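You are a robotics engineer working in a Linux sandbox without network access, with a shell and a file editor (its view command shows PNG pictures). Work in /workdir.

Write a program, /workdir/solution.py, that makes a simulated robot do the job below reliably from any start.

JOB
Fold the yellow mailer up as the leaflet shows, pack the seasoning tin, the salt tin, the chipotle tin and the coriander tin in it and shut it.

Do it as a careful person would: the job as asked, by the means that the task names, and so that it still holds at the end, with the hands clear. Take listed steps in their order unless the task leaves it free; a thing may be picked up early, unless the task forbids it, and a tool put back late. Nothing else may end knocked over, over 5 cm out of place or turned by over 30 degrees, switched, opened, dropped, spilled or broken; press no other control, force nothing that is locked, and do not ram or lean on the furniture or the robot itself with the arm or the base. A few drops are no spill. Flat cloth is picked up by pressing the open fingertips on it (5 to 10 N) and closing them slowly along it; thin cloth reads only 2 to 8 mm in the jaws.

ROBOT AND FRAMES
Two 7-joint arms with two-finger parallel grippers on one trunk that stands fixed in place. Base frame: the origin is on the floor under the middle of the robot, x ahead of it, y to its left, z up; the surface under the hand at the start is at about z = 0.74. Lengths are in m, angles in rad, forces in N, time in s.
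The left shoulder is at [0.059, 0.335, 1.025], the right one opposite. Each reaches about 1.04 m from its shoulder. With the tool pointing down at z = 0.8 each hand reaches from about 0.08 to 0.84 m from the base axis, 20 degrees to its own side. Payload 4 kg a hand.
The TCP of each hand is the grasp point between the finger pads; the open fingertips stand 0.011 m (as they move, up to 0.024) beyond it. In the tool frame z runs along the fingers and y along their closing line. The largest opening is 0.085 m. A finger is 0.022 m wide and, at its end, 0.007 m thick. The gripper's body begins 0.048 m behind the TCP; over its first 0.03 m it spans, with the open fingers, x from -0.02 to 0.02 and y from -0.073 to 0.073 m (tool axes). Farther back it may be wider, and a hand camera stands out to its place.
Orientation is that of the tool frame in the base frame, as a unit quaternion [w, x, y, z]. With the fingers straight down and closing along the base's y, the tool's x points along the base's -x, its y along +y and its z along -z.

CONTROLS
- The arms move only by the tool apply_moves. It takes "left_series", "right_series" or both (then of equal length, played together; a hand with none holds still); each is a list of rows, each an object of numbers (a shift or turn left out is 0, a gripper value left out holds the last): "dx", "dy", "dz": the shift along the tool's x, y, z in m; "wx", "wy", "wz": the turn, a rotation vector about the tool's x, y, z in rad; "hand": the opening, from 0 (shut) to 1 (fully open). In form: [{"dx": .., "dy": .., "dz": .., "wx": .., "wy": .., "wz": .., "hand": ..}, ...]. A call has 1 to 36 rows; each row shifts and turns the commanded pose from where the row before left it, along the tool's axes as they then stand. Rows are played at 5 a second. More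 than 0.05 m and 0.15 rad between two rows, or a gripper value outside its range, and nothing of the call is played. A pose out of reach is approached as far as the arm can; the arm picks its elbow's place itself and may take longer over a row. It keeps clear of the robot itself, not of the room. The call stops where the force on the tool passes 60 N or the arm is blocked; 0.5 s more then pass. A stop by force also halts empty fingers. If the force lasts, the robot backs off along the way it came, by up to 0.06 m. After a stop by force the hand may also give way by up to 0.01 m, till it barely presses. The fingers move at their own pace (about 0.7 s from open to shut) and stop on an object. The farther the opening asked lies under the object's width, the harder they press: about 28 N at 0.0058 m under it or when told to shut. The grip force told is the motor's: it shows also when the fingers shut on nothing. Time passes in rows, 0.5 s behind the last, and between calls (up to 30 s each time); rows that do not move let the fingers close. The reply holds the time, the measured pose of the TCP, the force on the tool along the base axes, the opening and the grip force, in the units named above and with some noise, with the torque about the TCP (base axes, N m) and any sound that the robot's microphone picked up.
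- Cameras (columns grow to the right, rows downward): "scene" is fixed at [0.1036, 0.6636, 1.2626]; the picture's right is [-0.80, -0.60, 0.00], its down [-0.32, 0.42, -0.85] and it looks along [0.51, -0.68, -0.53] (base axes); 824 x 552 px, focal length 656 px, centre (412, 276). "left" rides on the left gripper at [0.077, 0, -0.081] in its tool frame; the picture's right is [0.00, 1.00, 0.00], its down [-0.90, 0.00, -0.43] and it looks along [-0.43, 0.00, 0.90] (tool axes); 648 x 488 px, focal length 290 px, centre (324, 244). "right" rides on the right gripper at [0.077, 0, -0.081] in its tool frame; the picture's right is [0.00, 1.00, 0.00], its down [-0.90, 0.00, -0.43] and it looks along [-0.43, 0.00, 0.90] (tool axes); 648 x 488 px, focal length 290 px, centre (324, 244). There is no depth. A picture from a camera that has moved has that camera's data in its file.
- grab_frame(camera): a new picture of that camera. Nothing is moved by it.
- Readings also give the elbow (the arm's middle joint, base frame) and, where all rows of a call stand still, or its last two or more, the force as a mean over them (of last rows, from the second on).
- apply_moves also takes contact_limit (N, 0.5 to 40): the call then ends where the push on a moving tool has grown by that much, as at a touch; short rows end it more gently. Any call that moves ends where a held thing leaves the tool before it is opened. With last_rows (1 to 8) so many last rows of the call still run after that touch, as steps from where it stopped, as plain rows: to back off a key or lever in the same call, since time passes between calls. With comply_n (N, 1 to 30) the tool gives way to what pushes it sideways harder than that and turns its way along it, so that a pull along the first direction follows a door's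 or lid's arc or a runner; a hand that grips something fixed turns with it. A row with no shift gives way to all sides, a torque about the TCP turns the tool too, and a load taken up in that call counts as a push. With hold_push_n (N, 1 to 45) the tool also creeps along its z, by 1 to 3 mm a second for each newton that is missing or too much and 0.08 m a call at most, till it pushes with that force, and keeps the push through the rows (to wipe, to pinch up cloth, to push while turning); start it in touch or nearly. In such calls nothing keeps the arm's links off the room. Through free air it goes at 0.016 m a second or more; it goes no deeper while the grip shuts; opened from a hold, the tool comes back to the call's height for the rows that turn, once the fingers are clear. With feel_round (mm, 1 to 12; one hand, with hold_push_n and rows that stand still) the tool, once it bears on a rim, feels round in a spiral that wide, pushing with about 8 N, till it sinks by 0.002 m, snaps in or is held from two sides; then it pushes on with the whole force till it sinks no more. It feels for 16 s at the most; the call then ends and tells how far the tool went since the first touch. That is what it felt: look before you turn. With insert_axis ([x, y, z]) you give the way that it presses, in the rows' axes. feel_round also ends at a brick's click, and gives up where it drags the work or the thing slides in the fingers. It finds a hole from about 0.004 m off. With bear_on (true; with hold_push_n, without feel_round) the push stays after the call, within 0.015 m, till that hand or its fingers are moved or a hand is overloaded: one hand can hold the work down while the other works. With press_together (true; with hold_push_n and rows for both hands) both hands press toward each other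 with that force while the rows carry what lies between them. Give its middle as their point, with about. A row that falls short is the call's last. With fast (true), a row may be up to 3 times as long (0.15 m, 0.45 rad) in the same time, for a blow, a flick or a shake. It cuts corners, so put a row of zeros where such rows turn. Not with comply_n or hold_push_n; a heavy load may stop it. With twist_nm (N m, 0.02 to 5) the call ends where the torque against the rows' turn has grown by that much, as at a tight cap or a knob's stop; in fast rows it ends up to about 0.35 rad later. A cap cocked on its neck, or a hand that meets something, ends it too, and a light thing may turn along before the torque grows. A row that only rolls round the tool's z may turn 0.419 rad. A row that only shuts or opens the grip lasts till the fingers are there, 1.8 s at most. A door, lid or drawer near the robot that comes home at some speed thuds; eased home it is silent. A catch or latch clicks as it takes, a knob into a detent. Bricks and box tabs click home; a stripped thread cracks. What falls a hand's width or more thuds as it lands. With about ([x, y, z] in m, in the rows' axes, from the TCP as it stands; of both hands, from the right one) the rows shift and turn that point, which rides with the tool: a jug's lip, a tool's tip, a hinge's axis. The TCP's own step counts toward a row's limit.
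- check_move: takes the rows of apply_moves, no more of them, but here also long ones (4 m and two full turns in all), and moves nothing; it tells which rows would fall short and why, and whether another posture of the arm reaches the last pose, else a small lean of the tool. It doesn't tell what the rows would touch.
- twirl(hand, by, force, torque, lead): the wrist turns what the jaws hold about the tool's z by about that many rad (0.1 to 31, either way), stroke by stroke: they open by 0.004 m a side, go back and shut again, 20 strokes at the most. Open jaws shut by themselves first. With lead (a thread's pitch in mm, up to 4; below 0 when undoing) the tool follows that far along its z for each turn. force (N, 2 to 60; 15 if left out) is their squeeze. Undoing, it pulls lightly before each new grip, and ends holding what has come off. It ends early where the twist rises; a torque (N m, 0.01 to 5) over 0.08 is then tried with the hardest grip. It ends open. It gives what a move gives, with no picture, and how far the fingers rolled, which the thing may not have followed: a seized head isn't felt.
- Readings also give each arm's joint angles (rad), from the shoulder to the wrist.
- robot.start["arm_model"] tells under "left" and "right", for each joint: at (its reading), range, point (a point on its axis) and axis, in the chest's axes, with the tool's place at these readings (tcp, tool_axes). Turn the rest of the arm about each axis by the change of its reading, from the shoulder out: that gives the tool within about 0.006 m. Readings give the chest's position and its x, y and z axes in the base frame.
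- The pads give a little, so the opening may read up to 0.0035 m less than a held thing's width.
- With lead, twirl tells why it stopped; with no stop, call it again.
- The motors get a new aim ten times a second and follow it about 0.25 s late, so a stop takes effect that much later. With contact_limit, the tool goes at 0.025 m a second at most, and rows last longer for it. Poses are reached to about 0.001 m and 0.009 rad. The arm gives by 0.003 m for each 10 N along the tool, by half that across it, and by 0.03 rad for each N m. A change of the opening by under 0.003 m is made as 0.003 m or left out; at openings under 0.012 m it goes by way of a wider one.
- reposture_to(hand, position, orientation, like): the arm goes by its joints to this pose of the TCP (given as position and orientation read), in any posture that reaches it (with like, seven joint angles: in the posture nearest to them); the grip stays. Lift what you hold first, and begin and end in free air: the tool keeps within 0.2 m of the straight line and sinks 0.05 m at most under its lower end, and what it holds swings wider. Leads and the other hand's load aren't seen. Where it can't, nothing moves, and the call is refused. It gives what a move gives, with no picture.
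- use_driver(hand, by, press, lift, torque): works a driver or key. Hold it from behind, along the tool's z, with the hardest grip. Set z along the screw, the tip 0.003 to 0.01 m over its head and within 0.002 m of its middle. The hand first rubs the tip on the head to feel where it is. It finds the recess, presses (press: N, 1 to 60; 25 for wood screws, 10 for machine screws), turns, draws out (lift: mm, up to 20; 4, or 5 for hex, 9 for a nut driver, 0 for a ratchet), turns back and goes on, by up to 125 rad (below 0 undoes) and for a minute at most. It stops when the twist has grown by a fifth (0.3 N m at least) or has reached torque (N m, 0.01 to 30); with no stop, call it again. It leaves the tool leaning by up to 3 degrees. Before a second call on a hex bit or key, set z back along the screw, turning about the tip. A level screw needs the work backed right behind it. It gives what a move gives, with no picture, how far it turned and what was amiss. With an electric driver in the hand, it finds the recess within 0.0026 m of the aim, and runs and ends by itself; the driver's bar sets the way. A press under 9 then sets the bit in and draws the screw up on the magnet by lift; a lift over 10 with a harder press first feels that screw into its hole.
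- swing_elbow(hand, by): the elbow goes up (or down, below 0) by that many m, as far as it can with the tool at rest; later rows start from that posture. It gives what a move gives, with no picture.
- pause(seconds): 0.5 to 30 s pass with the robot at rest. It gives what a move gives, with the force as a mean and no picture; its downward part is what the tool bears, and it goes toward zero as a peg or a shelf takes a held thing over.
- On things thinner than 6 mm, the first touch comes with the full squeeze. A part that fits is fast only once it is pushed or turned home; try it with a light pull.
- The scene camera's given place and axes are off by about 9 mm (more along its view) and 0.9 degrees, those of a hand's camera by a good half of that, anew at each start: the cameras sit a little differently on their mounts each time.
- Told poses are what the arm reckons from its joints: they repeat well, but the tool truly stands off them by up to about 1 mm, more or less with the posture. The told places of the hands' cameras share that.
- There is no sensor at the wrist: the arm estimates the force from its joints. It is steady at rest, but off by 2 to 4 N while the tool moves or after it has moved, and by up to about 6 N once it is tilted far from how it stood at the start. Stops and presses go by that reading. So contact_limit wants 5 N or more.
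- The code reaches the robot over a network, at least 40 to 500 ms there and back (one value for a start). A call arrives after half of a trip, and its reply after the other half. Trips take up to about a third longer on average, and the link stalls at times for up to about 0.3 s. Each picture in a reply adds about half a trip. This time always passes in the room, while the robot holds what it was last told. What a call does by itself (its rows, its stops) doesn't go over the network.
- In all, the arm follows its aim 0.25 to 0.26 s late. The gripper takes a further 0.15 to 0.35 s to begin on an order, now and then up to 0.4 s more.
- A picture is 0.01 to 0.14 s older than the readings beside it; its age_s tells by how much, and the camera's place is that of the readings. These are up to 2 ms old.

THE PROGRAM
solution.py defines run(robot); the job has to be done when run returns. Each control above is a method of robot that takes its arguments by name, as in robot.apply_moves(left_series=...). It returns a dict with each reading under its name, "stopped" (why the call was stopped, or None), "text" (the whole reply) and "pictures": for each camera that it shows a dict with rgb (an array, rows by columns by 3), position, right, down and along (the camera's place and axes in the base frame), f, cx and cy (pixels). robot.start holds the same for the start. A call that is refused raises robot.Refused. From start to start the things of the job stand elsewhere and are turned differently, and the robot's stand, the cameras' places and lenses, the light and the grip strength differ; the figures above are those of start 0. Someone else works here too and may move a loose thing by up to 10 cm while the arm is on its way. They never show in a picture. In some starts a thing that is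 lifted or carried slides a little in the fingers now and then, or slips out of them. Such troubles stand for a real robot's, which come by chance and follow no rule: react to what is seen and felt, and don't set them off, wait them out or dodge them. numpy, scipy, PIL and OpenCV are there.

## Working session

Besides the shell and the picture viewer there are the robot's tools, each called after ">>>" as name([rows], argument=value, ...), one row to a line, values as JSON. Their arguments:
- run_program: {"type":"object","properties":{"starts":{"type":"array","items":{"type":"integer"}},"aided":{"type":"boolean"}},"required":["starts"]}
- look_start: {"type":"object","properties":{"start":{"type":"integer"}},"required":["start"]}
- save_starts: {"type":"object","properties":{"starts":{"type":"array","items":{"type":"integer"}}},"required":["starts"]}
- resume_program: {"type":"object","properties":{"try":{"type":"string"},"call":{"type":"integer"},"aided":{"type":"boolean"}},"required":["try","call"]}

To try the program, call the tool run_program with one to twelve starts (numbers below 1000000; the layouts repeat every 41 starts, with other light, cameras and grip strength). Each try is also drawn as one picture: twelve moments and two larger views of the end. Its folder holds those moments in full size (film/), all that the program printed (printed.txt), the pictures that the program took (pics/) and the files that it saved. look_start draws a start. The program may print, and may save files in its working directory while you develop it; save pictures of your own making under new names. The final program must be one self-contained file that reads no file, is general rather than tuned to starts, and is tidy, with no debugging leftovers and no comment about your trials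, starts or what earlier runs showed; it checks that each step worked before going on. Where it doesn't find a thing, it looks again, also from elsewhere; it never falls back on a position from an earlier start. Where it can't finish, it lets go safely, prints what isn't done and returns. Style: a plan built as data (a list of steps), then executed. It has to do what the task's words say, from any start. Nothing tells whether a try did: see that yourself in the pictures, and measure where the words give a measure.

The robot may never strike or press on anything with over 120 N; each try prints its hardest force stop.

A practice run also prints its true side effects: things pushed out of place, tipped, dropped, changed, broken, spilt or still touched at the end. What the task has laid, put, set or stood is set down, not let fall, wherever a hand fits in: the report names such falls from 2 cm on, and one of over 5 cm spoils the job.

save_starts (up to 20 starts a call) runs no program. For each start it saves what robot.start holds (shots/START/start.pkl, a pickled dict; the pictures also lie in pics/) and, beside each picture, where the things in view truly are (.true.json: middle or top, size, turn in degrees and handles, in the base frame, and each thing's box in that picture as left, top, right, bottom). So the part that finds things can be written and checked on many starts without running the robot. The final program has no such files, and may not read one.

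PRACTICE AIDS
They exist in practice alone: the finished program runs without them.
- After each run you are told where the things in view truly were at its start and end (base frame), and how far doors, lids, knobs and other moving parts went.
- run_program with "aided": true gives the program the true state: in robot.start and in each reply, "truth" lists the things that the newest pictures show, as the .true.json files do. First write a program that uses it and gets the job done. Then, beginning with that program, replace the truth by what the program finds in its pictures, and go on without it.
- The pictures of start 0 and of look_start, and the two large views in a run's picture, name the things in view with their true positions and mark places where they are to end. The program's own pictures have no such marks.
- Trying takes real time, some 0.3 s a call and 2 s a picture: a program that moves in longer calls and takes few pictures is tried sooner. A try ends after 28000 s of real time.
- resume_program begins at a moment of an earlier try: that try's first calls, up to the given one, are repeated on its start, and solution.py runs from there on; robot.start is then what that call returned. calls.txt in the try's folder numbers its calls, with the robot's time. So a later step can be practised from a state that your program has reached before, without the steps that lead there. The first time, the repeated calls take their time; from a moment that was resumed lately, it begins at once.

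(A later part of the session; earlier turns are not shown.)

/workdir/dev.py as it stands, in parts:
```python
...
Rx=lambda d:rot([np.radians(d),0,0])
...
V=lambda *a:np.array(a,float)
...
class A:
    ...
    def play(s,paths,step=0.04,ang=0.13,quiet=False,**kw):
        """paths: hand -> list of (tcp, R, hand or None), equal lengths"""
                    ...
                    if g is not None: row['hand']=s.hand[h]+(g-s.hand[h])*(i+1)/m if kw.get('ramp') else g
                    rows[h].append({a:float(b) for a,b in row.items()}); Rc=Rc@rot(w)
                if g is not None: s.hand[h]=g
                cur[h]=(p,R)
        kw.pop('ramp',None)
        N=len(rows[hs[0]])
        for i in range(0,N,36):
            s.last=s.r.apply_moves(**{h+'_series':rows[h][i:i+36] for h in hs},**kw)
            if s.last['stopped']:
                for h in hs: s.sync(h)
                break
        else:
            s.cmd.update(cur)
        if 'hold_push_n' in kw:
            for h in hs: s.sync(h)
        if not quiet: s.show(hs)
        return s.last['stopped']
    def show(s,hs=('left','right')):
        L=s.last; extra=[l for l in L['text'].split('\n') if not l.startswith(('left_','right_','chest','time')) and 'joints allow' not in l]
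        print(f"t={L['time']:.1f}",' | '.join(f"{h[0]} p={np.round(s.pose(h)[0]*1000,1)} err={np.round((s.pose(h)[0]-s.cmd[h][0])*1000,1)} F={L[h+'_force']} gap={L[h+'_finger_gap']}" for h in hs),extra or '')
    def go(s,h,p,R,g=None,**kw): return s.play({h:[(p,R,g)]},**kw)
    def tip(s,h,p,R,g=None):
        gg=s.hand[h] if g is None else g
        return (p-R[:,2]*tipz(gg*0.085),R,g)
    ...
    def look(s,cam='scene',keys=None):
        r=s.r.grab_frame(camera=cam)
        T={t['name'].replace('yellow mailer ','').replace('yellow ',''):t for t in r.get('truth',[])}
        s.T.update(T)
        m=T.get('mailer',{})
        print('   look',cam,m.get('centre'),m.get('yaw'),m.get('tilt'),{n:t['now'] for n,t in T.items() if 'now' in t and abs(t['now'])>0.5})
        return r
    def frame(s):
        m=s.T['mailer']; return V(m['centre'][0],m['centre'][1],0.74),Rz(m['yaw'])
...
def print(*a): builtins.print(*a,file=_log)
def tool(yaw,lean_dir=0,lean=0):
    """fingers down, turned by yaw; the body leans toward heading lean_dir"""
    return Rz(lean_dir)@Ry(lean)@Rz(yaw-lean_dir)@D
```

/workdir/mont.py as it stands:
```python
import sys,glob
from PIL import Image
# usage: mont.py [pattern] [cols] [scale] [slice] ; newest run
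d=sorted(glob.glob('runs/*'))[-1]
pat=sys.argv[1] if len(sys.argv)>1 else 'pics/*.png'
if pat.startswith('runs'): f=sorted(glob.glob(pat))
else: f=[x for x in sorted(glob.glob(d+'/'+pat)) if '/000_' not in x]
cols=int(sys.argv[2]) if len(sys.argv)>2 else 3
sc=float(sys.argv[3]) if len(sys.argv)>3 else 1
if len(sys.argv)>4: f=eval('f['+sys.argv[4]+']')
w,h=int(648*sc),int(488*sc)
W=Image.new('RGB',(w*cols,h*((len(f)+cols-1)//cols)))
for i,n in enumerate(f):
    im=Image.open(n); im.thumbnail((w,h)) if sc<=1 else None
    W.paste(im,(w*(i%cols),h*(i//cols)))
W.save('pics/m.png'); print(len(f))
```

View /workdir/pics/m.png

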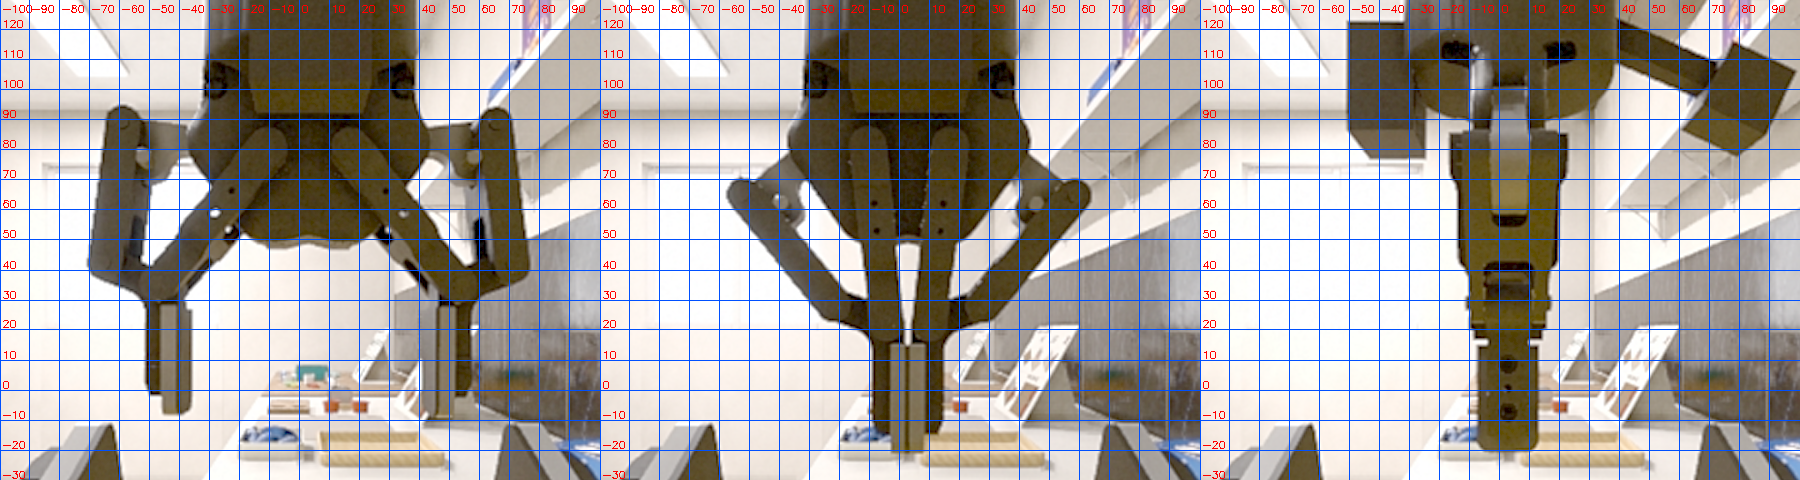

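>>> run_program(starts=[0], aided=true)

```text
start 0: the program ran to its end; ended at 49 s after 30 calls; force stops 0; side effects: gift is still touched; picture: runs/007_start0/film.png
truly, at the start (base frame, m): yellow mailer middle [0.487, 0.023, 0.741], turned -69.0 degrees; seasoning tin middle [0.431, 0.333, 0.749], turned -157.0 degrees; yellow mailer inside top [0.491, 0.025, 0.743], turned -69.0 degrees; salt tin middle [0.565, 0.308, 0.749], turned 136.0 degrees; chipotle tin middle [0.502, -0.334, 0.749], turned -171.0 degrees; coriander tin middle [0.654, -0.383, 0.749], turned -150.0 degrees; yellow mailer right inner wall middle [0.552, -0.146, 0.741], turned to -0.0 degrees (shut 90.0, open 0.0); yellow mailer right wall top middle [0.54, -0.117, 0.741], turned to -0.0 degrees (shut 90.0, open 0.0); yellow mailer right front ear middle [0.451, -0.105, 0.741], turned to -0.0 degrees (shut 90.0, open 0.0); yellow mailer right outer wall middle [0.529, -0.086, 0.741], turned to -0.0 degrees (shut 90.0, open 0.0); yellow mailer right back ear middle [0.599, -0.049, 0.741], turned to 0.0 degrees (shut 90.0, open 0.0); yellow mailer left back ear middle [0.523, 0.152, 0.741], turned to 0.0 degrees (shut 90.0, open 0.0); yellow mailer left wall top middle [0.434, 0.163, 0.741], turned to -0.0 degrees (shut 90.0, open 0.0); yellow mailer left outer wall middle [0.445, 0.133, 0.741], turned to -0.0 degrees (shut 90.0, open 0.0); yellow mailer left inner wall middle [0.423, 0.193, 0.741], turned to -0.0 degrees (shut 90.0, open 0.0); yellow mailer left lid wing middle [0.601, 0.172, 0.741], turned to 0.0 degrees (shut 90.0, open 0.0)
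truly, at the end (base frame, m): yellow mailer middle [0.492, 0.024, 0.741], turned -68.0 degrees; seasoning tin middle [0.431, 0.333, 0.749], turned -157.0 degrees; yellow mailer inside top [0.495, 0.026, 0.743], turned -68.0 degrees; salt tin middle [0.565, 0.308, 0.749], turned 136.0 degrees; yellow mailer back wall middle [0.567, 0.054, 0.741], turned to -0.0 degrees (shut 90.0, open 0.0); yellow mailer front wall middle [0.417, -0.006, 0.742], turned to 0.0 degrees (shut 90.0, open 0.0); yellow mailer right front ear middle [0.458, -0.105, 0.742], turned to 0.7 degrees (shut 90.0, open 0.0); yellow mailer right back ear middle [0.605, -0.046, 0.742], turned to 0.0 degrees (shut 90.0, open 0.0); yellow mailer right outer wall middle [0.535, -0.085, 0.742], turned to 0.5 degrees (shut 90.0, open 0.0); yellow mailer lid middle [0.64, 0.083, 0.742], turned to 0.2 degrees (shut 90.0, open 0.0); yellow mailer left back ear middle [0.525, 0.153, 0.742], turned to 0.0 degrees (shut 90.0, open 0.0); yellow mailer left outer wall middle [0.448, 0.133, 0.742], turned to 0.5 degrees (shut 90.0, open 0.0); yellow mailer left front ear middle [0.378, 0.094, 0.742], turned to 0.8 degrees (shut 90.0, open 0.0); yellow mailer right wall top middle [0.547, -0.115, 0.742], turned to -0.0 degrees (shut 90.0, open 0.0); yellow mailer right lid wing middle [0.677, -0.008, 0.742], turned to 0.0 degrees (shut 90.0, open 0.0); yellow mailer left wall top middle [0.436, 0.163, 0.742], turned to -0.0 degrees (shut 90.0, open 0.0)
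truly, parts that move: yellow mailer right inner wall turns from 90 (shut) to 0 (open) degrees: -0 at the start, -0 to -0 on the way, -0 at the end; yellow mailer right wall top turns from 90 (shut) to 0 (open) degrees: -0 at the start, -0 to -0 on the way, -0 at the end; yellow mailer right front ear turns from 90 (shut) to 0 (open) degrees: -0 at the start, -0 to 0.8 on the way, 0.7 at the end; yellow mailer right outer wall turns from 90 (shut) to 0 (open) degrees: -0 at the start, -0 to 1.3 on the way, 0.5 at the end; yellow mailer right back ear turns from 90 (shut) to 0 (open) degrees: 0 at the start, 0 to 0 on the way, 0 at the end; yellow mailer left back ear turns from 90 (shut) to 0 (open) degrees: 0 at the start, 0 to 0 on the way, 0 at the end; yellow mailer left wall top turns from 90 (shut) to 0 (open) degrees: -0 at the start, -0 to -0 on the way, -0 at the end; yellow mailer left outer wall turns from 90 (shut) to 0 (open) degrees: -0 at the start, -0 to 1.3 on the way, 0.5 at the end
```

```bash
cd /workdir; ./L
```

```text
/workdir/runs/007_start0
   look scene [0.487, 0.023, 0.741] -69.0 0 {}
t=3.6 l p=[524.1  26.1 830.8] err=[ 0.3 -0.3  1.1] F=[1.9, -2.4, 1.0] gap=0.0851 | r p=[376.5 -51.5 804.4] err=[0.1 0.1 0.2] F=[1.4, -1.2, -0.6] gap=0.0 
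t=6.1 l p=[524.6  25.1 757.5] err=[ 0.8 -1.3  6.8] F=[-0.7, -0.5, 12.5] gap=0.0856 | r p=[375.9 -51.4 765.3] err=[-0.5  0.2  0.1] F=[1.4, -0.3, 0.8] gap=0.0 
   look right [0.488, 0.023, 0.741] -69.0 0 {}
t=8.5 r p=[386.9 -47.6 764.7] err=[-2.2 -0.9 -0. ] F=[-2.5, -1.7, 1.0] gap=0.0 
   look right [0.488, 0.023, 0.741] -69.0 0 {}
t=10.3 r p=[387.5 -47.9 765.8] err=[-1.7 -1.2 -1.3] F=[-1.7, -1.1, -1.1] gap=0.0 
   look right [0.489, 0.023, 0.742] -69.0 0 {'front wall': 1.3}
t=12.1 r p=[387.7 -47.7 768.7] err=[-1.7 -1.1 -1. ] F=[-2.1, -1.3, -1.2] gap=0.0 
   look right [0.489, 0.023, 0.742] -69.0 0 {'front wall': 2.9}
t=13.9 r p=[387.7 -47.6 771.5] err=[-2.1 -1.2 -1.5] F=[-3.4, -2.7, -1.4] gap=0.0 
   look right [0.489, 0.023, 0.743] -69.0 1 {'back wall': 1.2, 'front wall': 3.5}
t=15.7 r p=[388.4 -47.6 776.2] err=[-2.4 -1.5 -0.9] F=[-3.3, -2.8, -1.4] gap=0.0 
   look right [0.489, 0.023, 0.744] -69.0 3 {'back wall': 2.6, 'front wall': 4.3}
t=17.5 r p=[389.5 -47.6 779.4] err=[-2.6 -2.  -1.7] F=[-5.0, -2.7, -1.0] gap=0.0 
   look right [0.49, 0.023, 0.745] -69.0 3 {'back wall': 3.4, 'front wall': 5.2, 'right outer wall': 0.7, 'left outer wall': 0.6}
t=20.7 r p=[398.3 -44.2 795.4] err=[-6.9 -3.7 -2. ] F=[-12.6, -7.1, 0.3] gap=0.0 
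   look right [0.495, 0.026, 0.747] -68.0 7 {'back wall': 6.7, 'front wall': 12.0, 'right outer wall': 1.3, 'left outer wall': 1.3}
t=23.9 r p=[391.4 -46.1 769.4] err=[-0.3 -0.4 -0.2] F=[0.7, -0.9, 0.6] gap=0.0 
   look right [0.492, 0.024, 0.741] -68.0 0 {'right front ear': 0.8, 'right outer wall': 0.6, 'left front ear': 0.9}
t=27.1 r p=[439.8 -27.5 812.7] err=[ 0.3 -0.1  0.1] F=[0.8, -0.5, -0.7] gap=0.0 
   look right [0.492, 0.024, 0.741] -68.0 0 {'right front ear': 0.8, 'right outer wall': 0.6, 'left front ear': 0.9}
t=30.3 r p=[391.  -45.3 769.9] err=[-0.7  0.4  0.3] F=[-0.4, -0.1, 0.0] gap=0.0 
   look right [0.492, 0.024, 0.741] -68.0 0 {'right front ear': 0.8, 'right outer wall': 0.6, 'left front ear': 0.9}
t=33.5 r p=[461.1 -18.  808.1] err=[-2.7  0.1  2.4] F=[-7.8, -4.1, 5.0] gap=0.0 
   look right [0.492, 0.024, 0.741] -68.0 0 {'right front ear': 0.8, 'right outer wall': 0.6}
t=36.7 r p=[391.1 -45.8 769.2] err=[-0.6 -0.1 -0.4] F=[1.2, -0.8, -0.1] gap=0.0 
   look right [0.492, 0.024, 0.741] -68.0 0 {'right front ear': 0.8, 'right outer wall': 0.6, 'left front ear': 0.9}
   look right [0.492, 0.024, 0.741] -68.0 0 {'right front ear': 0.7, 'left front ear': 0.8}
```

```bash
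cd /workdir
cat > solution.py <<'E'
import sys; sys.path.insert(0,'/workdir')
from dev import *
def run(robot):
    a=A(robot)
    a.look('scene')
    o,M=a.frame()
    P=lambda x,y,z:o+M@V(x,y,z)/1000
    RR=M@tool(90,0,0)
    RL=M@tool(90,90,42)
    a.play({'left':[a.tip('left',P(10,-33,80),RL,1)],'right':[a.tip('right',P(30,-130,40),RR,0)]})
    a.play({'left':[a.tip('left',P(10,-33,3),RL)],'right':[a.tip('right',P(30,-130,1),RR)]},step=0.01)
    a.look('right')
    def arc(t,L=55,drop=1):
        t=np.radians(t); return a.tip('right',P(30,-51.4-L*np.cos(t)-11,max(0.5,1.4+L*np.sin(t)-drop)),RR)
    a.play({'right':[arc(0,54)]},step=0.004)
    for t in (10,20):
        a.play({'right':[arc(t,54,1+t/10)]},step=0.003)
        a.look('right')
    for top in (45,70,90,110,125):
        a.play({'right':[arc(t,52,5) for t in np.linspace(25,top,8)]})
        a.look('right')
        a.play({'right':[arc(t,52,5) for t in np.linspace(top,10,8)]})
        a.look('right')
    robot.pause(seconds=10)
    a.look('right')
E
```

```text
(no output)
```

>>> run_program(starts=[0], aided=true)

```text
start 0: the program ran to its end; ended at 58 s after 31 calls; force stops 0; side effects: gift is still touched; picture: runs/008_start0/film.png
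truly, at the start (base frame, m): yellow mailer middle [0.487, 0.023, 0.741], turned -69.0 degrees; seasoning tin middle [0.431, 0.333, 0.749], turned -157.0 degrees; yellow mailer inside top [0.491, 0.025, 0.743], turned -69.0 degrees; salt tin middle [0.565, 0.308, 0.749], turned 136.0 degrees; chipotle tin middle [0.502, -0.334, 0.749], turned -171.0 degrees; coriander tin middle [0.654, -0.383, 0.749], turned -150.0 degrees; yellow mailer right inner wall middle [0.552, -0.146, 0.741], turned to -0.0 degrees (shut 90.0, open 0.0); yellow mailer right wall top middle [0.54, -0.117, 0.741], turned to -0.0 degrees (shut 90.0, open 0.0); yellow mailer right front ear middle [0.451, -0.105, 0.741], turned to -0.0 degrees (shut 90.0, open 0.0); yellow mailer right outer wall middle [0.529, -0.086, 0.741], turned to -0.0 degrees (shut 90.0, open 0.0); yellow mailer right back ear middle [0.599, -0.049, 0.741], turned to 0.0 degrees (shut 90.0, open 0.0); yellow mailer left back ear middle [0.523, 0.152, 0.741], turned to 0.0 degrees (shut 90.0, open 0.0); yellow mailer left wall top middle [0.434, 0.163, 0.741], turned to -0.0 degrees (shut 90.0, open 0.0); yellow mailer left outer wall middle [0.445, 0.133, 0.741], turned to -0.0 degrees (shut 90.0, open 0.0); yellow mailer left inner wall middle [0.423, 0.193, 0.741], turned to -0.0 degrees (shut 90.0, open 0.0); yellow mailer left lid wing middle [0.601, 0.172, 0.741], turned to 0.0 degrees (shut 90.0, open 0.0)
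truly, at the end (base frame, m): yellow mailer middle [0.49, 0.025, 0.741], turned -69.0 degrees; seasoning tin middle [0.431, 0.333, 0.749], turned -157.0 degrees; yellow mailer inside top [0.494, 0.026, 0.743], turned -69.0 degrees; salt tin middle [0.565, 0.308, 0.749], turned 136.0 degrees; yellow mailer front wall middle [0.415, -0.005, 0.742], turned to 0.6 degrees (shut 90.0, open 0.0); yellow mailer right front ear middle [0.456, -0.104, 0.742], turned to 0.0 degrees (shut 90.0, open 0.0); yellow mailer back wall middle [0.565, 0.054, 0.741], turned to -0.0 degrees (shut 90.0, open 0.0); yellow mailer right outer wall middle [0.533, -0.085, 0.742], turned to 0.0 degrees (shut 90.0, open 0.0); yellow mailer left front ear middle [0.377, 0.096, 0.742], turned to 0.0 degrees (shut 90.0, open 0.0); yellow mailer left outer wall middle [0.447, 0.134, 0.742], turned to 0.0 degrees (shut 90.0, open 0.0); yellow mailer right wall top middle [0.545, -0.115, 0.742], turned to -0.0 degrees (shut 90.0, open 0.0); yellow mailer right back ear middle [0.603, -0.046, 0.742], turned to 0.0 degrees (shut 90.0, open 0.0); yellow mailer left back ear middle [0.524, 0.154, 0.742], turned to 0.0 degrees (shut 90.0, open 0.0); yellow mailer left wall top middle [0.435, 0.164, 0.742], turned to -0.0 degrees (shut 90.0, open 0.0); yellow mailer right inner wall middle [0.556, -0.144, 0.742], turned to -0.0 degrees (shut 90.0, open 0.0); yellow mailer lid middle [0.638, 0.083, 0.741], turned to 0.0 degrees (shut 90.0, open 0.0)
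truly, parts that move: yellow mailer right inner wall turns from 90 (shut) to 0 (open) degrees: -0 at the start, -0 to -0 on the way, -0 at the end; yellow mailer right wall top turns from 90 (shut) to 0 (open) degrees: -0 at the start, -0 to -0 on the way, -0 at the end; yellow mailer right front ear turns from 90 (shut) to 0 (open) degrees: -0 at the start, -0 to -0 on the way, 0 at the end; yellow mailer right outer wall turns from 90 (shut) to 0 (open) degrees: -0 at the start, -0 to -0 on the way, 0 at the end; yellow mailer right back ear turns from 90 (shut) to 0 (open) degrees: 0 at the start, 0 to 0 on the way, 0 at the end; yellow mailer left back ear turns from 90 (shut) to 0 (open) degrees: 0 at the start, 0 to 0 on the way, 0 at the end; yellow mailer left wall top turns from 90 (shut) to 0 (open) degrees: -0 at the start, -0 to -0 on the way, -0 at the end; yellow mailer left outer wall turns from 90 (shut) to 0 (open) degrees: -0 at the start, -0 to -0 on the way, 0 at the end
```

```bash
cd /workdir; ./L
```

```text
/workdir/runs/008_start0
   look scene [0.487, 0.023, 0.741] -69.0 0 {}
t=3.8 l p=[467.5   3.6 829.7] err=[ 0.7 -0.9  1.4] F=[0.0, -1.3, 1.3] gap=0.0851 | r p=[376.8 -51.8 803.6] err=[ 0.4 -0.2 -0.6] F=[1.2, -0.7, 0.1] gap=0.0 
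t=6.3 l p=[467.5   3.3 758.1] err=[ 0.7 -1.2  6.8] F=[-1.9, -0.9, 11.7] gap=0.0856 | r p=[376.6 -51.4 764.5] err=[ 0.2  0.2 -0.7] F=[1.0, 0.3, 0.6] gap=0.0 
   look right [0.487, 0.023, 0.741] -69.0 0 {}
t=8.7 r p=[386.9 -47.6 764.1] err=[-2.2 -0.9 -0.6] F=[-3.9, -1.6, 0.3] gap=0.0 
t=10.3 r p=[390.9 -46.5 772.6] err=[ 1.1 -0.1 -0.4] F=[0.1, -0.3, -0.2] gap=0.0 
   look right [0.489, 0.024, 0.741] -69.0 0 {'front wall': 0.6}
t=12.7 r p=[392.4 -45.3 781. ] err=[ 0.3  0.3 -0.1] F=[0.8, -0.5, -0.1] gap=0.0 
   look right [0.489, 0.024, 0.741] -69.0 0 {'front wall': 0.6}
t=15.8 r p=[405.6 -40.7 797. ] err=[ 0.4 -0.2 -0.4] F=[0.3, -0.7, -1.1] gap=0.0 
   look right [0.489, 0.024, 0.741] -69.0 0 {'front wall': 0.6}
t=19.1 r p=[391.2 -45.5 769.2] err=[-0.5  0.2 -0.4] F=[-0.3, 0.7, -0.5] gap=0.0 
   look right [0.489, 0.024, 0.741] -69.0 0 {'front wall': 0.6}
t=22.3 r p=[422.7 -34.  809.5] err=[-0.2 -0.3  0. ] F=[0.0, -0.5, 0.5] gap=0.0 
   look right [0.489, 0.024, 0.741] -69.0 0 {'front wall': 0.6}
t=25.6 r p=[391.9 -46.2 769. ] err=[ 0.2 -0.5 -0.6] F=[0.1, 0.7, -0.8] gap=0.0 
   look right [0.489, 0.024, 0.741] -69.0 0 {'front wall': 0.6}
t=28.8 r p=[434.2 -28.9 810.3] err=[-5.3 -1.5 -2.3] F=[-10.3, -4.3, -1.5] gap=0.0 
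   look right [0.492, 0.026, 0.741] -68.0 0 {'front wall': 0.6}
t=32.2 r p=[391.7 -46.2 768.9] err=[ 0.  -0.5 -0.7] F=[0.3, 0.1, 0.9] gap=0.0 
   look right [0.491, 0.025, 0.741] -69.0 0 {'front wall': 0.6}
t=35.4 r p=[446.  -22.  808.9] err=[-10.1  -1.   -0.6] F=[-20.8, -8.3, 4.2] gap=0.0 
   look right [0.496, 0.029, 0.741] -68.0 0 {'front wall': 0.6}
t=38.6 r p=[391.6 -45.3 769.4] err=[-0.1  0.4 -0.2] F=[1.0, 0.5, 0.2] gap=0.0 
   look right [0.49, 0.025, 0.741] -69.0 0 {'front wall': 0.6}
t=41.8 r p=[454.  -16.4 806.8] err=[-13.3   0.3   3.6] F=[-26.7, -9.8, 10.5] gap=0.0 
   look right [0.498, 0.031, 0.741] -68.0 0 {'front wall': 0.6}
t=45.1 r p=[391.8 -45.8 769. ] err=[ 0.1 -0.1 -0.6] F=[0.7, 0.0, 1.1] gap=0.0 
   look right [0.49, 0.025, 0.741] -69.0 0 {'front wall': 0.6}
   look right [0.49, 0.025, 0.741] -69.0 0 {'front wall': 0.6}
```

```bash
cd /workdir; python3 -c "import matplotlib" ; cat > solution.py <<'E'
import sys; sys.path.insert(0,'/workdir')
from dev import *
def run(robot):
    a=A(robot)
    a.look('scene')
    o,M=a.frame()
    P=lambda x,y,z:o+M@V(x,y,z)/1000
    RR=M@tool(90,0,0)
    RL=M@tool(270,90,30)
    a.play({'left':[a.tip('left',P(10,-33,180),M@tool(180),1)],'right':[a.tip('right',P(30,-130,40),RR,0)]})
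    a.play({'left':[a.tip('left',P(10,-33,60),RL,1)]})
    a.play({'left':[a.tip('left',P(10,-33,-4),RL)],'right':[a.tip('right',P(30,-130,1.3),RR)]},step=0.01)
    a.look('right')
    def arc(t,L=55,drop=1,lean=0):
        t=np.radians(t); l=np.radians(lean)
        return a.tip('right',P(30,-51.4-L*np.cos(t)-11*np.cos(l),max(1.3,1.4+L*np.sin(t)-drop)-11*np.sin(l)),M@tool(90,270,lean))
    a.play({'right':[arc(0,51)]},step=0.003)
    for t in (5,10,15,20,25):
        a.play({'right':[arc(t,51,0)]},step=0.002)
        a.look('right')
    for top in (45,70,90,105):
        a.play({'right':[arc(t,50,3,max(0,t-45)*0.6) for t in np.linspace(25,top,8)]})
        a.look('right')
        a.play({'right':[arc(t,50,3,max(0,t-45)*0.6) for t in np.linspace(top,10,8)]})
        a.look('right')
    robot.pause(seconds=10)
    a.look('right')
E
```

```text
Traceback (most recent call last):
  File "<string>", line 1, in <module>
    import matplotlib
ModuleNotFoundError: No module named 'matplotlib'
```

>>> run_program(starts=[0], aided=true)

```text
start 0: the program ran to its end; ended at 61 s after 34 calls; force stops 0; side effects: none; picture: runs/009_start0/film.png
truly, at the start (base frame, m): yellow mailer middle [0.487, 0.023, 0.741], turned -69.0 degrees; seasoning tin middle [0.431, 0.333, 0.749], turned -157.0 degrees; yellow mailer inside top [0.491, 0.025, 0.743], turned -69.0 degrees; salt tin middle [0.565, 0.308, 0.749], turned 136.0 degrees; chipotle tin middle [0.502, -0.334, 0.749], turned -171.0 degrees; coriander tin middle [0.654, -0.383, 0.749], turned -150.0 degrees; yellow mailer right inner wall middle [0.552, -0.146, 0.741], turned to -0.0 degrees (shut 90.0, open 0.0); yellow mailer right wall top middle [0.54, -0.117, 0.741], turned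 to -0.0 degrees (shut 90.0, open 0.0); yellow mailer right front ear middle [0.451, -0.105, 0.741], turned to -0.0 degrees (shut 90.0, open 0.0); yellow mailer right outer wall middle [0.529, -0.086, 0.741], turned to -0.0 degrees (shut 90.0, open 0.0); yellow mailer right back ear middle [0.599, -0.049, 0.741], turned to 0.0 degrees (shut 90.0, open 0.0); yellow mailer left back ear middle [0.523, 0.152, 0.741], turned to 0.0 degrees (shut 90.0, open 0.0); yellow mailer left wall top middle [0.434, 0.163, 0.741], turned to -0.0 degrees (shut 90.0, open 0.0); yellow mailer left outer wall middle [0.445, 0.133, 0.741], turned to -0.0 degrees (shut 90.0, open 0.0); yellow mailer left inner wall middle [0.423, 0.193, 0.741], turned to -0.0 degrees (shut 90.0, open 0.0); yellow mailer left lid wing middle [0.601, 0.172, 0.741], turned to 0.0 degrees (shut 90.0, open 0.0)
truly, at the end (base frame, m): yellow mailer middle [0.487, 0.023, 0.741], turned -69.0 degrees; seasoning tin middle [0.431, 0.333, 0.749], turned -157.0 degrees; yellow mailer inside top [0.491, 0.025, 0.743], turned -69.0 degrees; salt tin middle [0.565, 0.308, 0.749], turned 136.0 degrees; chipotle tin middle [0.502, -0.334, 0.749], turned -171.0 degrees; coriander tin middle [0.654, -0.383, 0.749], turned -150.0 degrees; yellow mailer front wall middle [0.412, -0.005, 0.741], turned to 0.0 degrees (shut 90.0, open 0.0); yellow mailer right front ear middle [0.451, -0.105, 0.741], turned to -0.0 degrees (shut 90.0, open 0.0); yellow mailer left front ear middle [0.375, 0.096, 0.741], turned to -0.0 degrees (shut 90.0, open 0.0); yellow mailer right outer wall middle [0.529, -0.086, 0.741], turned to -0.0 degrees (shut 90.0, open 0.0); yellow mailer right wall top middle [0.54, -0.117, 0.741], turned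 to -0.0 degrees (shut 90.0, open 0.0); yellow mailer right inner wall middle [0.552, -0.146, 0.741], turned to -0.0 degrees (shut 90.0, open 0.0); yellow mailer left outer wall middle [0.445, 0.133, 0.741], turned to -0.0 degrees (shut 90.0, open 0.0); yellow mailer back wall middle [0.562, 0.052, 0.741], turned to -0.0 degrees (shut 90.0, open 0.0); yellow mailer right back ear middle [0.599, -0.049, 0.741], turned to 0.0 degrees (shut 90.0, open 0.0); yellow mailer left wall top middle [0.434, 0.163, 0.741], turned to -0.0 degrees (shut 90.0, open 0.0)
truly, parts that move: yellow mailer right inner wall turns from 90 (shut) to 0 (open) degrees: -0 at the start, -0 to -0 on the way, -0 at the end; yellow mailer right wall top turns from 90 (shut) to 0 (open) degrees: -0 at the start, -0 to -0 on the way, -0 at the end; yellow mailer right front ear turns from 90 (shut) to 0 (open) degrees: -0 at the start, -0 to -0 on the way, -0 at the end; yellow mailer right outer wall turns from 90 (shut) to 0 (open) degrees: -0 at the start, -0 to -0 on the way, -0 at the end; yellow mailer right back ear turns from 90 (shut) to 0 (open) degrees: 0 at the start, 0 to 0 on the way, 0 at the end; yellow mailer left back ear turns from 90 (shut) to 0 (open) degrees: 0 at the start, 0 to 0 on the way, 0 at the end; yellow mailer left wall top turns from 90 (shut) to 0 (open) degrees: -0 at the start, -0 to -0 on the way, -0 at the end; yellow mailer left outer wall turns from 90 (shut) to 0 (open) degrees: -0 at the start, -0 to -0 on the way, -0 at the end
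```

```bash
cd /workdir; ./L
```

```text
/workdir/runs/009_start0
   look scene [0.487, 0.023, 0.741] -69.0 0 {}
t=4.4 l p=[462.1   8.7 935.4] err=[2.3 6.9 4.2] F=[1.7, -1.9, 1.0] gap=0.0851 | r p=[380.7 -56.5 809.8] err=[ 4.3 -4.9  5.6] F=[-0.9, -0.4, 0.2] gap=0.0 ['left hand out of reach, approached as far as the arm can: row 15 (row 15: the arm would meet the other ar
t=5.5 l p=[462.2   9.  935.9] err=[ -2.8   5.2 126.2] F=[1.6, -1.9, 1.3] gap=0.0851 ['left hand out of reach, approached as far as the arm can: row 1 (row 1: the arm would meet the other arm; short by 0.009 m and 0.122 rad)']
t=6.8 l p=[462.8   8.2 934.3] err=[0. 0. 0.] F=[0.3, -2.3, -0.7] gap=0.0851 | r p=[381.2 -56.4 809.1] err=[0. 0. 0.] F=[-1.6, -0.7, 0.8] gap=0.0 ['stops so far: 1', 'stopped in row 2 (left hand): the arm was blocked (arm near the other arm); the commanded pose
   look right [0.487, 0.023, 0.741] -69.0 0 {}
t=11.6 r p=[381.3 -56.3 807.7] err=[-10.6 -10.7  42.2] F=[-1.5, -0.5, 0.8] gap=0.0 ['stops so far: 1']
t=13.2 r p=[381.3 -56.  812.8] err=[-10.8 -10.4  42.7] F=[-1.1, -0.4, -0.2] gap=0.0 ['stops so far: 1']
   look right [0.487, 0.023, 0.741] -69.0 0 {}
t=15.3 r p=[382.2 -55.9 817.3] err=[-10.4 -10.5  42.8] F=[-1.3, -1.2, -1.2] gap=0.0 ['stops so far: 1']
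   look right [0.487, 0.023, 0.741] -69.0 0 {}
t=17.5 r p=[383.1 -56.  821.2] err=[-10.4 -11.   42.4] F=[-1.4, -1.0, -0.5] gap=0.0 ['stops so far: 1']
   look right [0.487, 0.023, 0.741] -69.0 0 {}
t=20.7 r p=[384.3 -55.5 825. ] err=[-10.5 -11.   41.9] F=[-2.5, -2.8, -2.1] gap=0.0 ['stops so far: 1']
   look right [0.487, 0.023, 0.741] -69.0 0 {}
t=22.9 r p=[384.3 -55.5 825. ] err=[-12.  -11.6  37.8] F=[-2.4, -2.8, -2.1] gap=0.0 ['stops so far: 1']
   look right [0.487, 0.023, 0.741] -69.0 0 {}
t=24.7 r p=[384.3 -55.5 825. ] err=[-22.2 -15.5  27. ] F=[-2.4, -2.8, -2.1] gap=0.0 ['right hand out of reach, approached as far as the arm can: row 1 (row 1: the arm would meet the other arm; short by 0.004 m and 0.0 rad)', 'stops so far: 1']
   look right [0.487, 0.023, 0.741] -69.0 0 {}
t=27.9 r p=[371.6 -59.9 799. ] err=[-21.9 -14.9  27.7] F=[1.4, 0.0, 0.8] gap=0.0 ['stops so far: 1']
   look right [0.487, 0.023, 0.741] -69.0 0 {}
t=31.1 r p=[394.8 -50.9 831.7] err=[-23.2 -15.3  25.8] F=[0.1, -0.9, -0.6] gap=0.0 ['stops so far: 1']
   look right [0.487, 0.023, 0.741] -69.0 0 {}
t=34.3 r p=[369.8 -60.4 797.3] err=[-23.7 -15.4  26. ] F=[0.8, 0.0, -0.2] gap=0.0 ['stops so far: 1']
   look right [0.487, 0.023, 0.741] -69.0 0 {}
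t=37.6 r p=[407.4 -46.7 831.3] err=[-23.  -15.8  26.3] F=[1.1, -1.7, -1.4] gap=0.0 ['stops so far: 1']
   look right [0.487, 0.023, 0.741] -69.0 0 {}
t=41.1 r p=[370.1 -60.3 797.4] err=[-23.4 -15.3  26.1] F=[1.3, -0.8, -0.5] gap=0.0 ['stops so far: 1']
   look right [0.487, 0.023, 0.741] -69.0 0 {}
t=44.6 r p=[417.5 -43.  826.1] err=[-22.7 -15.9  26.3] F=[-0.6, -1.0, -1.9] gap=0.0 ['stops so far: 1']
   look right [0.487, 0.023, 0.741] -69.0 0 {}
t=48.6 r p=[369.9 -60.3 797. ] err=[-23.6 -15.3  25.7] F=[1.3, 0.1, -1.0] gap=0.0 ['stops so far: 1']
   look right [0.487, 0.023, 0.741] -69.0 0 {}
   look right [0.487, 0.023, 0.741] -69.0 0 {}
```

```bash
cd /workdir; python3 - <<'E'
s=open('solution.py').read()
s=s.replace("RL=M@tool(270,90,30)","RL=M@tool(90,90,42)").replace("P(10,-33,180),M@tool(180),1)","P(10,-33,80),RL,1)").replace("    a.play({'left':[a.tip('left',P(10,-33,60),RL,1)]})\n","").replace("P(10,-33,-4)","P(10,-33,-2)")
open('solution.py','w').write(s)
s=open('dev.py').read()
s=s.replace("if s.last['stopped']:\n","if s.last['stopped'] or 'out of reach' in s.last['text']:\n")
s=s.replace("and 'joints allow' not in l]","and 'joints allow' not in l and 'stops so far' not in l]")
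s=s.replace("        return s.last['stopped']\n","        if 'out of reach' in s.last['text']: raise RuntimeError('reach')\n        return s.last['stopped']\n")
open('dev.py','w').write(s)
E
```

```text
(no output)
```

>>> run_program(starts=[0], aided=true)

```text
start 0: the program ran to its end; ended at 62 s after 33 calls; force stops 0; side effects: gift is still touched; picture: runs/010_start0/film.png
truly, at the start (base frame, m): yellow mailer middle [0.487, 0.023, 0.741], turned -69.0 degrees; seasoning tin middle [0.431, 0.333, 0.749], turned -157.0 degrees; yellow mailer inside top [0.491, 0.025, 0.743], turned -69.0 degrees; salt tin middle [0.565, 0.308, 0.749], turned 136.0 degrees; chipotle tin middle [0.502, -0.334, 0.749], turned -171.0 degrees; coriander tin middle [0.654, -0.383, 0.749], turned -150.0 degrees; yellow mailer right inner wall middle [0.552, -0.146, 0.741], turned to -0.0 degrees (shut 90.0, open 0.0); yellow mailer right wall top middle [0.54, -0.117, 0.741], turned to -0.0 degrees (shut 90.0, open 0.0); yellow mailer right front ear middle [0.451, -0.105, 0.741], turned to -0.0 degrees (shut 90.0, open 0.0); yellow mailer right outer wall middle [0.529, -0.086, 0.741], turned to -0.0 degrees (shut 90.0, open 0.0); yellow mailer right back ear middle [0.599, -0.049, 0.741], turned to 0.0 degrees (shut 90.0, open 0.0); yellow mailer left back ear middle [0.523, 0.152, 0.741], turned to 0.0 degrees (shut 90.0, open 0.0); yellow mailer left wall top middle [0.434, 0.163, 0.741], turned to -0.0 degrees (shut 90.0, open 0.0); yellow mailer left outer wall middle [0.445, 0.133, 0.741], turned to -0.0 degrees (shut 90.0, open 0.0); yellow mailer left inner wall middle [0.423, 0.193, 0.741], turned to -0.0 degrees (shut 90.0, open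 0.0); yellow mailer left lid wing middle [0.601, 0.172, 0.741], turned to 0.0 degrees (shut 90.0, open 0.0)
truly, at the end (base frame, m): yellow mailer middle [0.49, 0.023, 0.741], turned -69.0 degrees; seasoning tin middle [0.431, 0.333, 0.749], turned -157.0 degrees; yellow mailer inside top [0.494, 0.025, 0.743], turned -69.0 degrees; salt tin middle [0.565, 0.308, 0.749], turned 136.0 degrees; yellow mailer front wall middle [0.415, -0.006, 0.742], turned to 0.8 degrees (shut 90.0, open 0.0); yellow mailer right front ear middle [0.455, -0.105, 0.742], turned to 0.0 degrees (shut 90.0, open 0.0); yellow mailer back wall middle [0.565, 0.053, 0.742], turned to 0.0 degrees (shut 90.0, open 0.0); yellow mailer right outer wall middle [0.533, -0.086, 0.742], turned to 0.0 degrees (shut 90.0, open 0.0); yellow mailer left front ear middle [0.377, 0.095, 0.742], turned to 0.0 degrees (shut 90.0, open 0.0); yellow mailer left outer wall middle [0.447, 0.133, 0.742], turned to 0.0 degrees (shut 90.0, open 0.0); yellow mailer right wall top middle [0.544, -0.116, 0.742], turned to -0.0 degrees (shut 90.0, open 0.0); yellow mailer right back ear middle [0.603, -0.048, 0.742], turned to 0.0 degrees (shut 90.0, open 0.0); yellow mailer left back ear middle [0.525, 0.152, 0.742], turned to 0.0 degrees (shut 90.0, open 0.0); yellow mailer left wall top middle [0.436, 0.163, 0.742], turned to -0.0 degrees (shut 90.0, open 0.0); yellow mailer right inner wall middle [0.556, -0.146, 0.742], turned to -0.0 degrees (shut 90.0, open 0.0); yellow mailer lid middle [0.639, 0.081, 0.741], turned to -0.0 degrees (shut 90.0, open 0.0)
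truly, parts that move: yellow mailer right inner wall turns from 90 (shut) to 0 (open) degrees: -0 at the start, -0 to -0 on the way, -0 at the end; yellow mailer right wall top turns from 90 (shut) to 0 (open) degrees: -0 at the start, -0 to -0 on the way, -0 at the end; yellow mailer right front ear turns from 90 (shut) to 0 (open) degrees: -0 at the start, -0 to -0 on the way, 0 at the end; yellow mailer right outer wall turns from 90 (shut) to 0 (open) degrees: -0 at the start, -0 to -0 on the way, 0 at the end; yellow mailer right back ear turns from 90 (shut) to 0 (open) degrees: 0 at the start, 0 to 0 on the way, 0 at the end; yellow mailer left back ear turns from 90 (shut) to 0 (open) degrees: 0 at the start, 0 to 0 on the way, 0 at the end; yellow mailer left wall top turns from 90 (shut) to 0 (open) degrees: -0 at the start, -0 to -0 on the way, -0 at the end; yellow mailer left outer wall turns from 90 (shut) to 0 (open) degrees: -0 at the start, -0 to -0 on the way, 0 at the end
```

```bash
cd /workdir; ./L
```

```text
/workdir/runs/010_start0
   look scene [0.487, 0.023, 0.741] -69.0 0 {}
t=3.8 l p=[467.5   3.6 829.7] err=[ 0.7 -0.9  1.4] F=[0.0, -1.3, 1.3] gap=0.0851 | r p=[376.8 -51.8 803.6] err=[ 0.4 -0.2 -0.6] F=[1.2, -0.7, 0.1] gap=0.0 
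t=6.5 l p=[467.5   3.5 757.8] err=[ 0.7 -1.  11.5] F=[-4.6, 3.1, 21.3] gap=0.0856 | r p=[376.4 -51.3 764.9] err=[ 0.   0.3 -0.6] F=[0.6, 0.3, 0.7] gap=0.0 
   look right [0.487, 0.023, 0.741] -69.0 0 {}
t=9.3 r p=[387.9 -47.9 764.9] err=[-4.  -2.3 -0.6] F=[-7.3, -3.2, 2.8] gap=0.0 
t=10.8 r p=[387.9 -47.8 767.4] err=[-4.2 -2.2 -2.7] F=[-6.1, -3.1, -1.0] gap=0.0 
   look right [0.489, 0.023, 0.741] -69.0 0 {'front wall': 2.8}
t=13.0 r p=[393.5 -45.1 774. ] err=[ 0.9  0.3 -0.5] F=[0.9, 0.1, -0.2] gap=0.0 
   look right [0.49, 0.024, 0.741] -69.0 0 {'front wall': 0.8}
t=15.2 r p=[394.  -44.4 778.6] err=[ 0.5  0.6 -0.2] F=[0.8, 0.3, -0.9] gap=0.0 
   look right [0.49, 0.024, 0.741] -69.0 0 {'front wall': 0.8}
t=17.4 r p=[395.1 -44.5 782.3] err=[ 0.3  0.  -0.8] F=[0.2, 0.1, -0.6] gap=0.0 
   look right [0.49, 0.024, 0.741] -69.0 0 {'front wall': 0.8}
t=19.6 r p=[396.5 -43.6 786.7] err=[ 0.2  0.3 -0.5] F=[0.3, 0.3, -0.2] gap=0.0 
   look right [0.49, 0.023, 0.741] -69.0 0 {'front wall': 0.8}
t=22.8 r p=[407.4 -39.7 798.2] err=[0.9 0.3 0.2] F=[1.0, -0.9, 0.7] gap=0.0 
   look right [0.49, 0.023, 0.741] -69.0 0 {'front wall': 0.8}
t=26.0 r p=[393.6 -45.  770.9] err=[ 0.1  0.  -0.4] F=[0.3, 0.5, -0.1] gap=0.0 
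   look right [0.49, 0.023, 0.741] -69.0 0 {'front wall': 0.8}
t=29.3 r p=[418.1 -35.7 805. ] err=[ 0.1 -0.1 -0.9] F=[-0.3, -0.8, -0.8] gap=0.0 
   look right [0.49, 0.023, 0.741] -69.0 0 {'front wall': 0.8}
t=32.5 r p=[393.5 -44.8 771.3] err=[-0.   0.2  0. ] F=[1.0, -0.6, 0.2] gap=0.0 
   look right [0.49, 0.023, 0.741] -69.0 0 {'front wall': 0.8}
t=36.3 r p=[430.1 -30.2 805. ] err=[-0.3  0.7  0. ] F=[0.1, -2.3, -1.2] gap=0.0 
   look right [0.49, 0.023, 0.741] -69.0 0 {'front wall': 0.8}
t=40.3 r p=[393.9 -44.7 770.3] err=[ 0.4  0.3 -1. ] F=[-0.5, -0.3, 0.3] gap=0.0 
   look right [0.49, 0.023, 0.741] -69.0 0 {'front wall': 0.8}
t=44.7 r p=[440.8 -26.9 799.9] err=[0.6 0.2 0.1] F=[-0.5, -0.7, -1.8] gap=0.0 
   look right [0.49, 0.023, 0.741] -69.0 0 {'front wall': 0.8}
t=49.4 r p=[394.  -45.  769.8] err=[ 0.5  0.  -1.5] F=[1.4, -0.8, 0.7] gap=0.0 
   look right [0.49, 0.023, 0.741] -69.0 0 {'front wall': 0.8}
   look right [0.49, 0.023, 0.741] -69.0 0 {'front wall': 0.8}
```

```bash
cd /workdir; cat > solution.py <<'E'
import sys; sys.path.insert(0,'/workdir')
from dev import *
def run(robot):
    a=A(robot)
    a.look('scene')
    o,M=a.frame()
    P=lambda x,y,z:o+M@V(x,y,z)/1000
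    a.go('left',V(0.5,0.3,1.05),D)
    def pin(phi,gap,press,ay=-42):
        # A's tip at (ay,3); phi>0 leans toward +y
        R=M@Rx(-phi)@D; f=np.radians(phi)
        c=V(np.cos(f),-np.sin(f))
        low=6.5*max(0,np.sin(f))
        m=V(ay,3-press+low)-c*gap/2
        return a.tip('right',P(35,m[0],m[1]),R,gap/85)
    a.play({'right':[pin(-2.2,78,-40)]})
    a.play({'right':[pin(-2.2,78,-3)]},step=0.01)
    a.play({'right':[pin(-2.2,78,7)]},step=0.003)
    a.look('right')
    for g in (72,68,64):
        a.play({'right':[pin(-2.2,g,7)]*3})
        print(a.last['right_grasp_force']); a.look('right')
    for phi in (5,12,20,30,40):
        t=np.radians(phi+8*phi/40)
        a.play({'right':[pin(phi,63-phi*0.06,7)]},ang=0.04)
        print(a.last['right_grasp_force']); a.look('right')
    a.play({'right':[pin(40,75,7)]*3})
    a.look('right')
    robot.pause(seconds=10)
    a.look('right')
E
```

```text
(no output)
```

>>> run_program(starts=[0], aided=true)

```text
start 0: the program ran to its end; ended at 43 s after 26 calls; force stops 0; side effects: gift is still touched; picture: runs/011_start0/film.png
truly, at the start (base frame, m): yellow mailer middle [0.487, 0.023, 0.741], turned -69.0 degrees; seasoning tin middle [0.431, 0.333, 0.749], turned -157.0 degrees; yellow mailer inside top [0.491, 0.025, 0.743], turned -69.0 degrees; salt tin middle [0.565, 0.308, 0.749], turned 136.0 degrees; chipotle tin middle [0.502, -0.334, 0.749], turned -171.0 degrees; coriander tin middle [0.654, -0.383, 0.749], turned -150.0 degrees; yellow mailer right inner wall middle [0.552, -0.146, 0.741], turned to -0.0 degrees (shut 90.0, open 0.0); yellow mailer right wall top middle [0.54, -0.117, 0.741], turned to -0.0 degrees (shut 90.0, open 0.0); yellow mailer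 right front ear middle [0.451, -0.105, 0.741], turned to -0.0 degrees (shut 90.0, open 0.0); yellow mailer right outer wall middle [0.529, -0.086, 0.741], turned to -0.0 degrees (shut 90.0, open 0.0); yellow mailer right back ear middle [0.599, -0.049, 0.741], turned to 0.0 degrees (shut 90.0, open 0.0); yellow mailer left back ear middle [0.523, 0.152, 0.741], turned to 0.0 degrees (shut 90.0, open 0.0); yellow mailer left wall top middle [0.434, 0.163, 0.741], turned to -0.0 degrees (shut 90.0, open 0.0); yellow mailer left outer wall middle [0.445, 0.133, 0.741], turned to -0.0 degrees (shut 90.0, open 0.0); yellow mailer left inner wall middle [0.423, 0.193, 0.741], turned to -0.0 degrees (shut 90.0, open 0.0); yellow mailer left lid wing middle [0.601, 0.172, 0.741], turned to 0.0 degrees (shut 90.0, open 0.0)
truly, at the end (base frame, m): yellow mailer middle [0.489, 0.024, 0.741], turned -69.0 degrees; seasoning tin middle [0.431, 0.333, 0.749], turned -157.0 degrees; yellow mailer inside top [0.493, 0.026, 0.743], turned -69.0 degrees; salt tin middle [0.565, 0.308, 0.749], turned 136.0 degrees; chipotle tin middle [0.502, -0.334, 0.749], turned -171.0 degrees; coriander tin middle [0.654, -0.383, 0.749], turned -150.0 degrees; yellow mailer front wall middle [0.414, -0.004, 0.742], turned to 0.3 degrees (shut 90.0, open 0.0); yellow mailer right front ear middle [0.454, -0.104, 0.742], turned to 0.0 degrees (shut 90.0, open 0.0); yellow mailer right outer wall middle [0.531, -0.085, 0.742], turned to 0.0 degrees (shut 90.0, open 0.0); yellow mailer right wall top middle [0.543, -0.116, 0.742], turned to -0.0 degrees (shut 90.0, open 0.0); yellow mailer left front ear middle [0.377, 0.096, 0.742], turned to 0.0 degrees (shut 90.0, open 0.0); yellow mailer back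 wall middle [0.565, 0.053, 0.741], turned to -0.0 degrees (shut 90.0, open 0.0); yellow mailer right inner wall middle [0.554, -0.145, 0.742], turned to -0.0 degrees (shut 90.0, open 0.0); yellow mailer right back ear middle [0.602, -0.048, 0.742], turned to 0.0 degrees (shut 90.0, open 0.0); yellow mailer left outer wall middle [0.447, 0.134, 0.742], turned to 0.0 degrees (shut 90.0, open 0.0); yellow mailer left wall top middle [0.436, 0.164, 0.742], turned to -0.0 degrees (shut 90.0, open 0.0)
truly, parts that move: yellow mailer right inner wall turns from 90 (shut) to 0 (open) degrees: -0 at the start, -0 to -0 on the way, -0 at the end; yellow mailer right wall top turns from 90 (shut) to 0 (open) degrees: -0 at the start, -0 to -0 on the way, -0 at the end; yellow mailer right front ear turns from 90 (shut) to 0 (open) degrees: -0 at the start, -0 to -0 on the way, 0 at the end; yellow mailer right outer wall turns from 90 (shut) to 0 (open) degrees: -0 at the start, -0 to -0 on the way, 0 at the end; yellow mailer right back ear turns from 90 (shut) to 0 (open) degrees: 0 at the start, 0 to 0 on the way, 0 at the end; yellow mailer left back ear turns from 90 (shut) to 0 (open) degrees: 0 at the start, 0 to 0 on the way, 0 at the end; yellow mailer left wall top turns from 90 (shut) to 0 (open) degrees: -0 at the start, -0 to -0 on the way, -0 at the end; yellow mailer left outer wall turns from 90 (shut) to 0 (open) degrees: -0 at the start, -0 to -0 on the way, 0 at the end
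```

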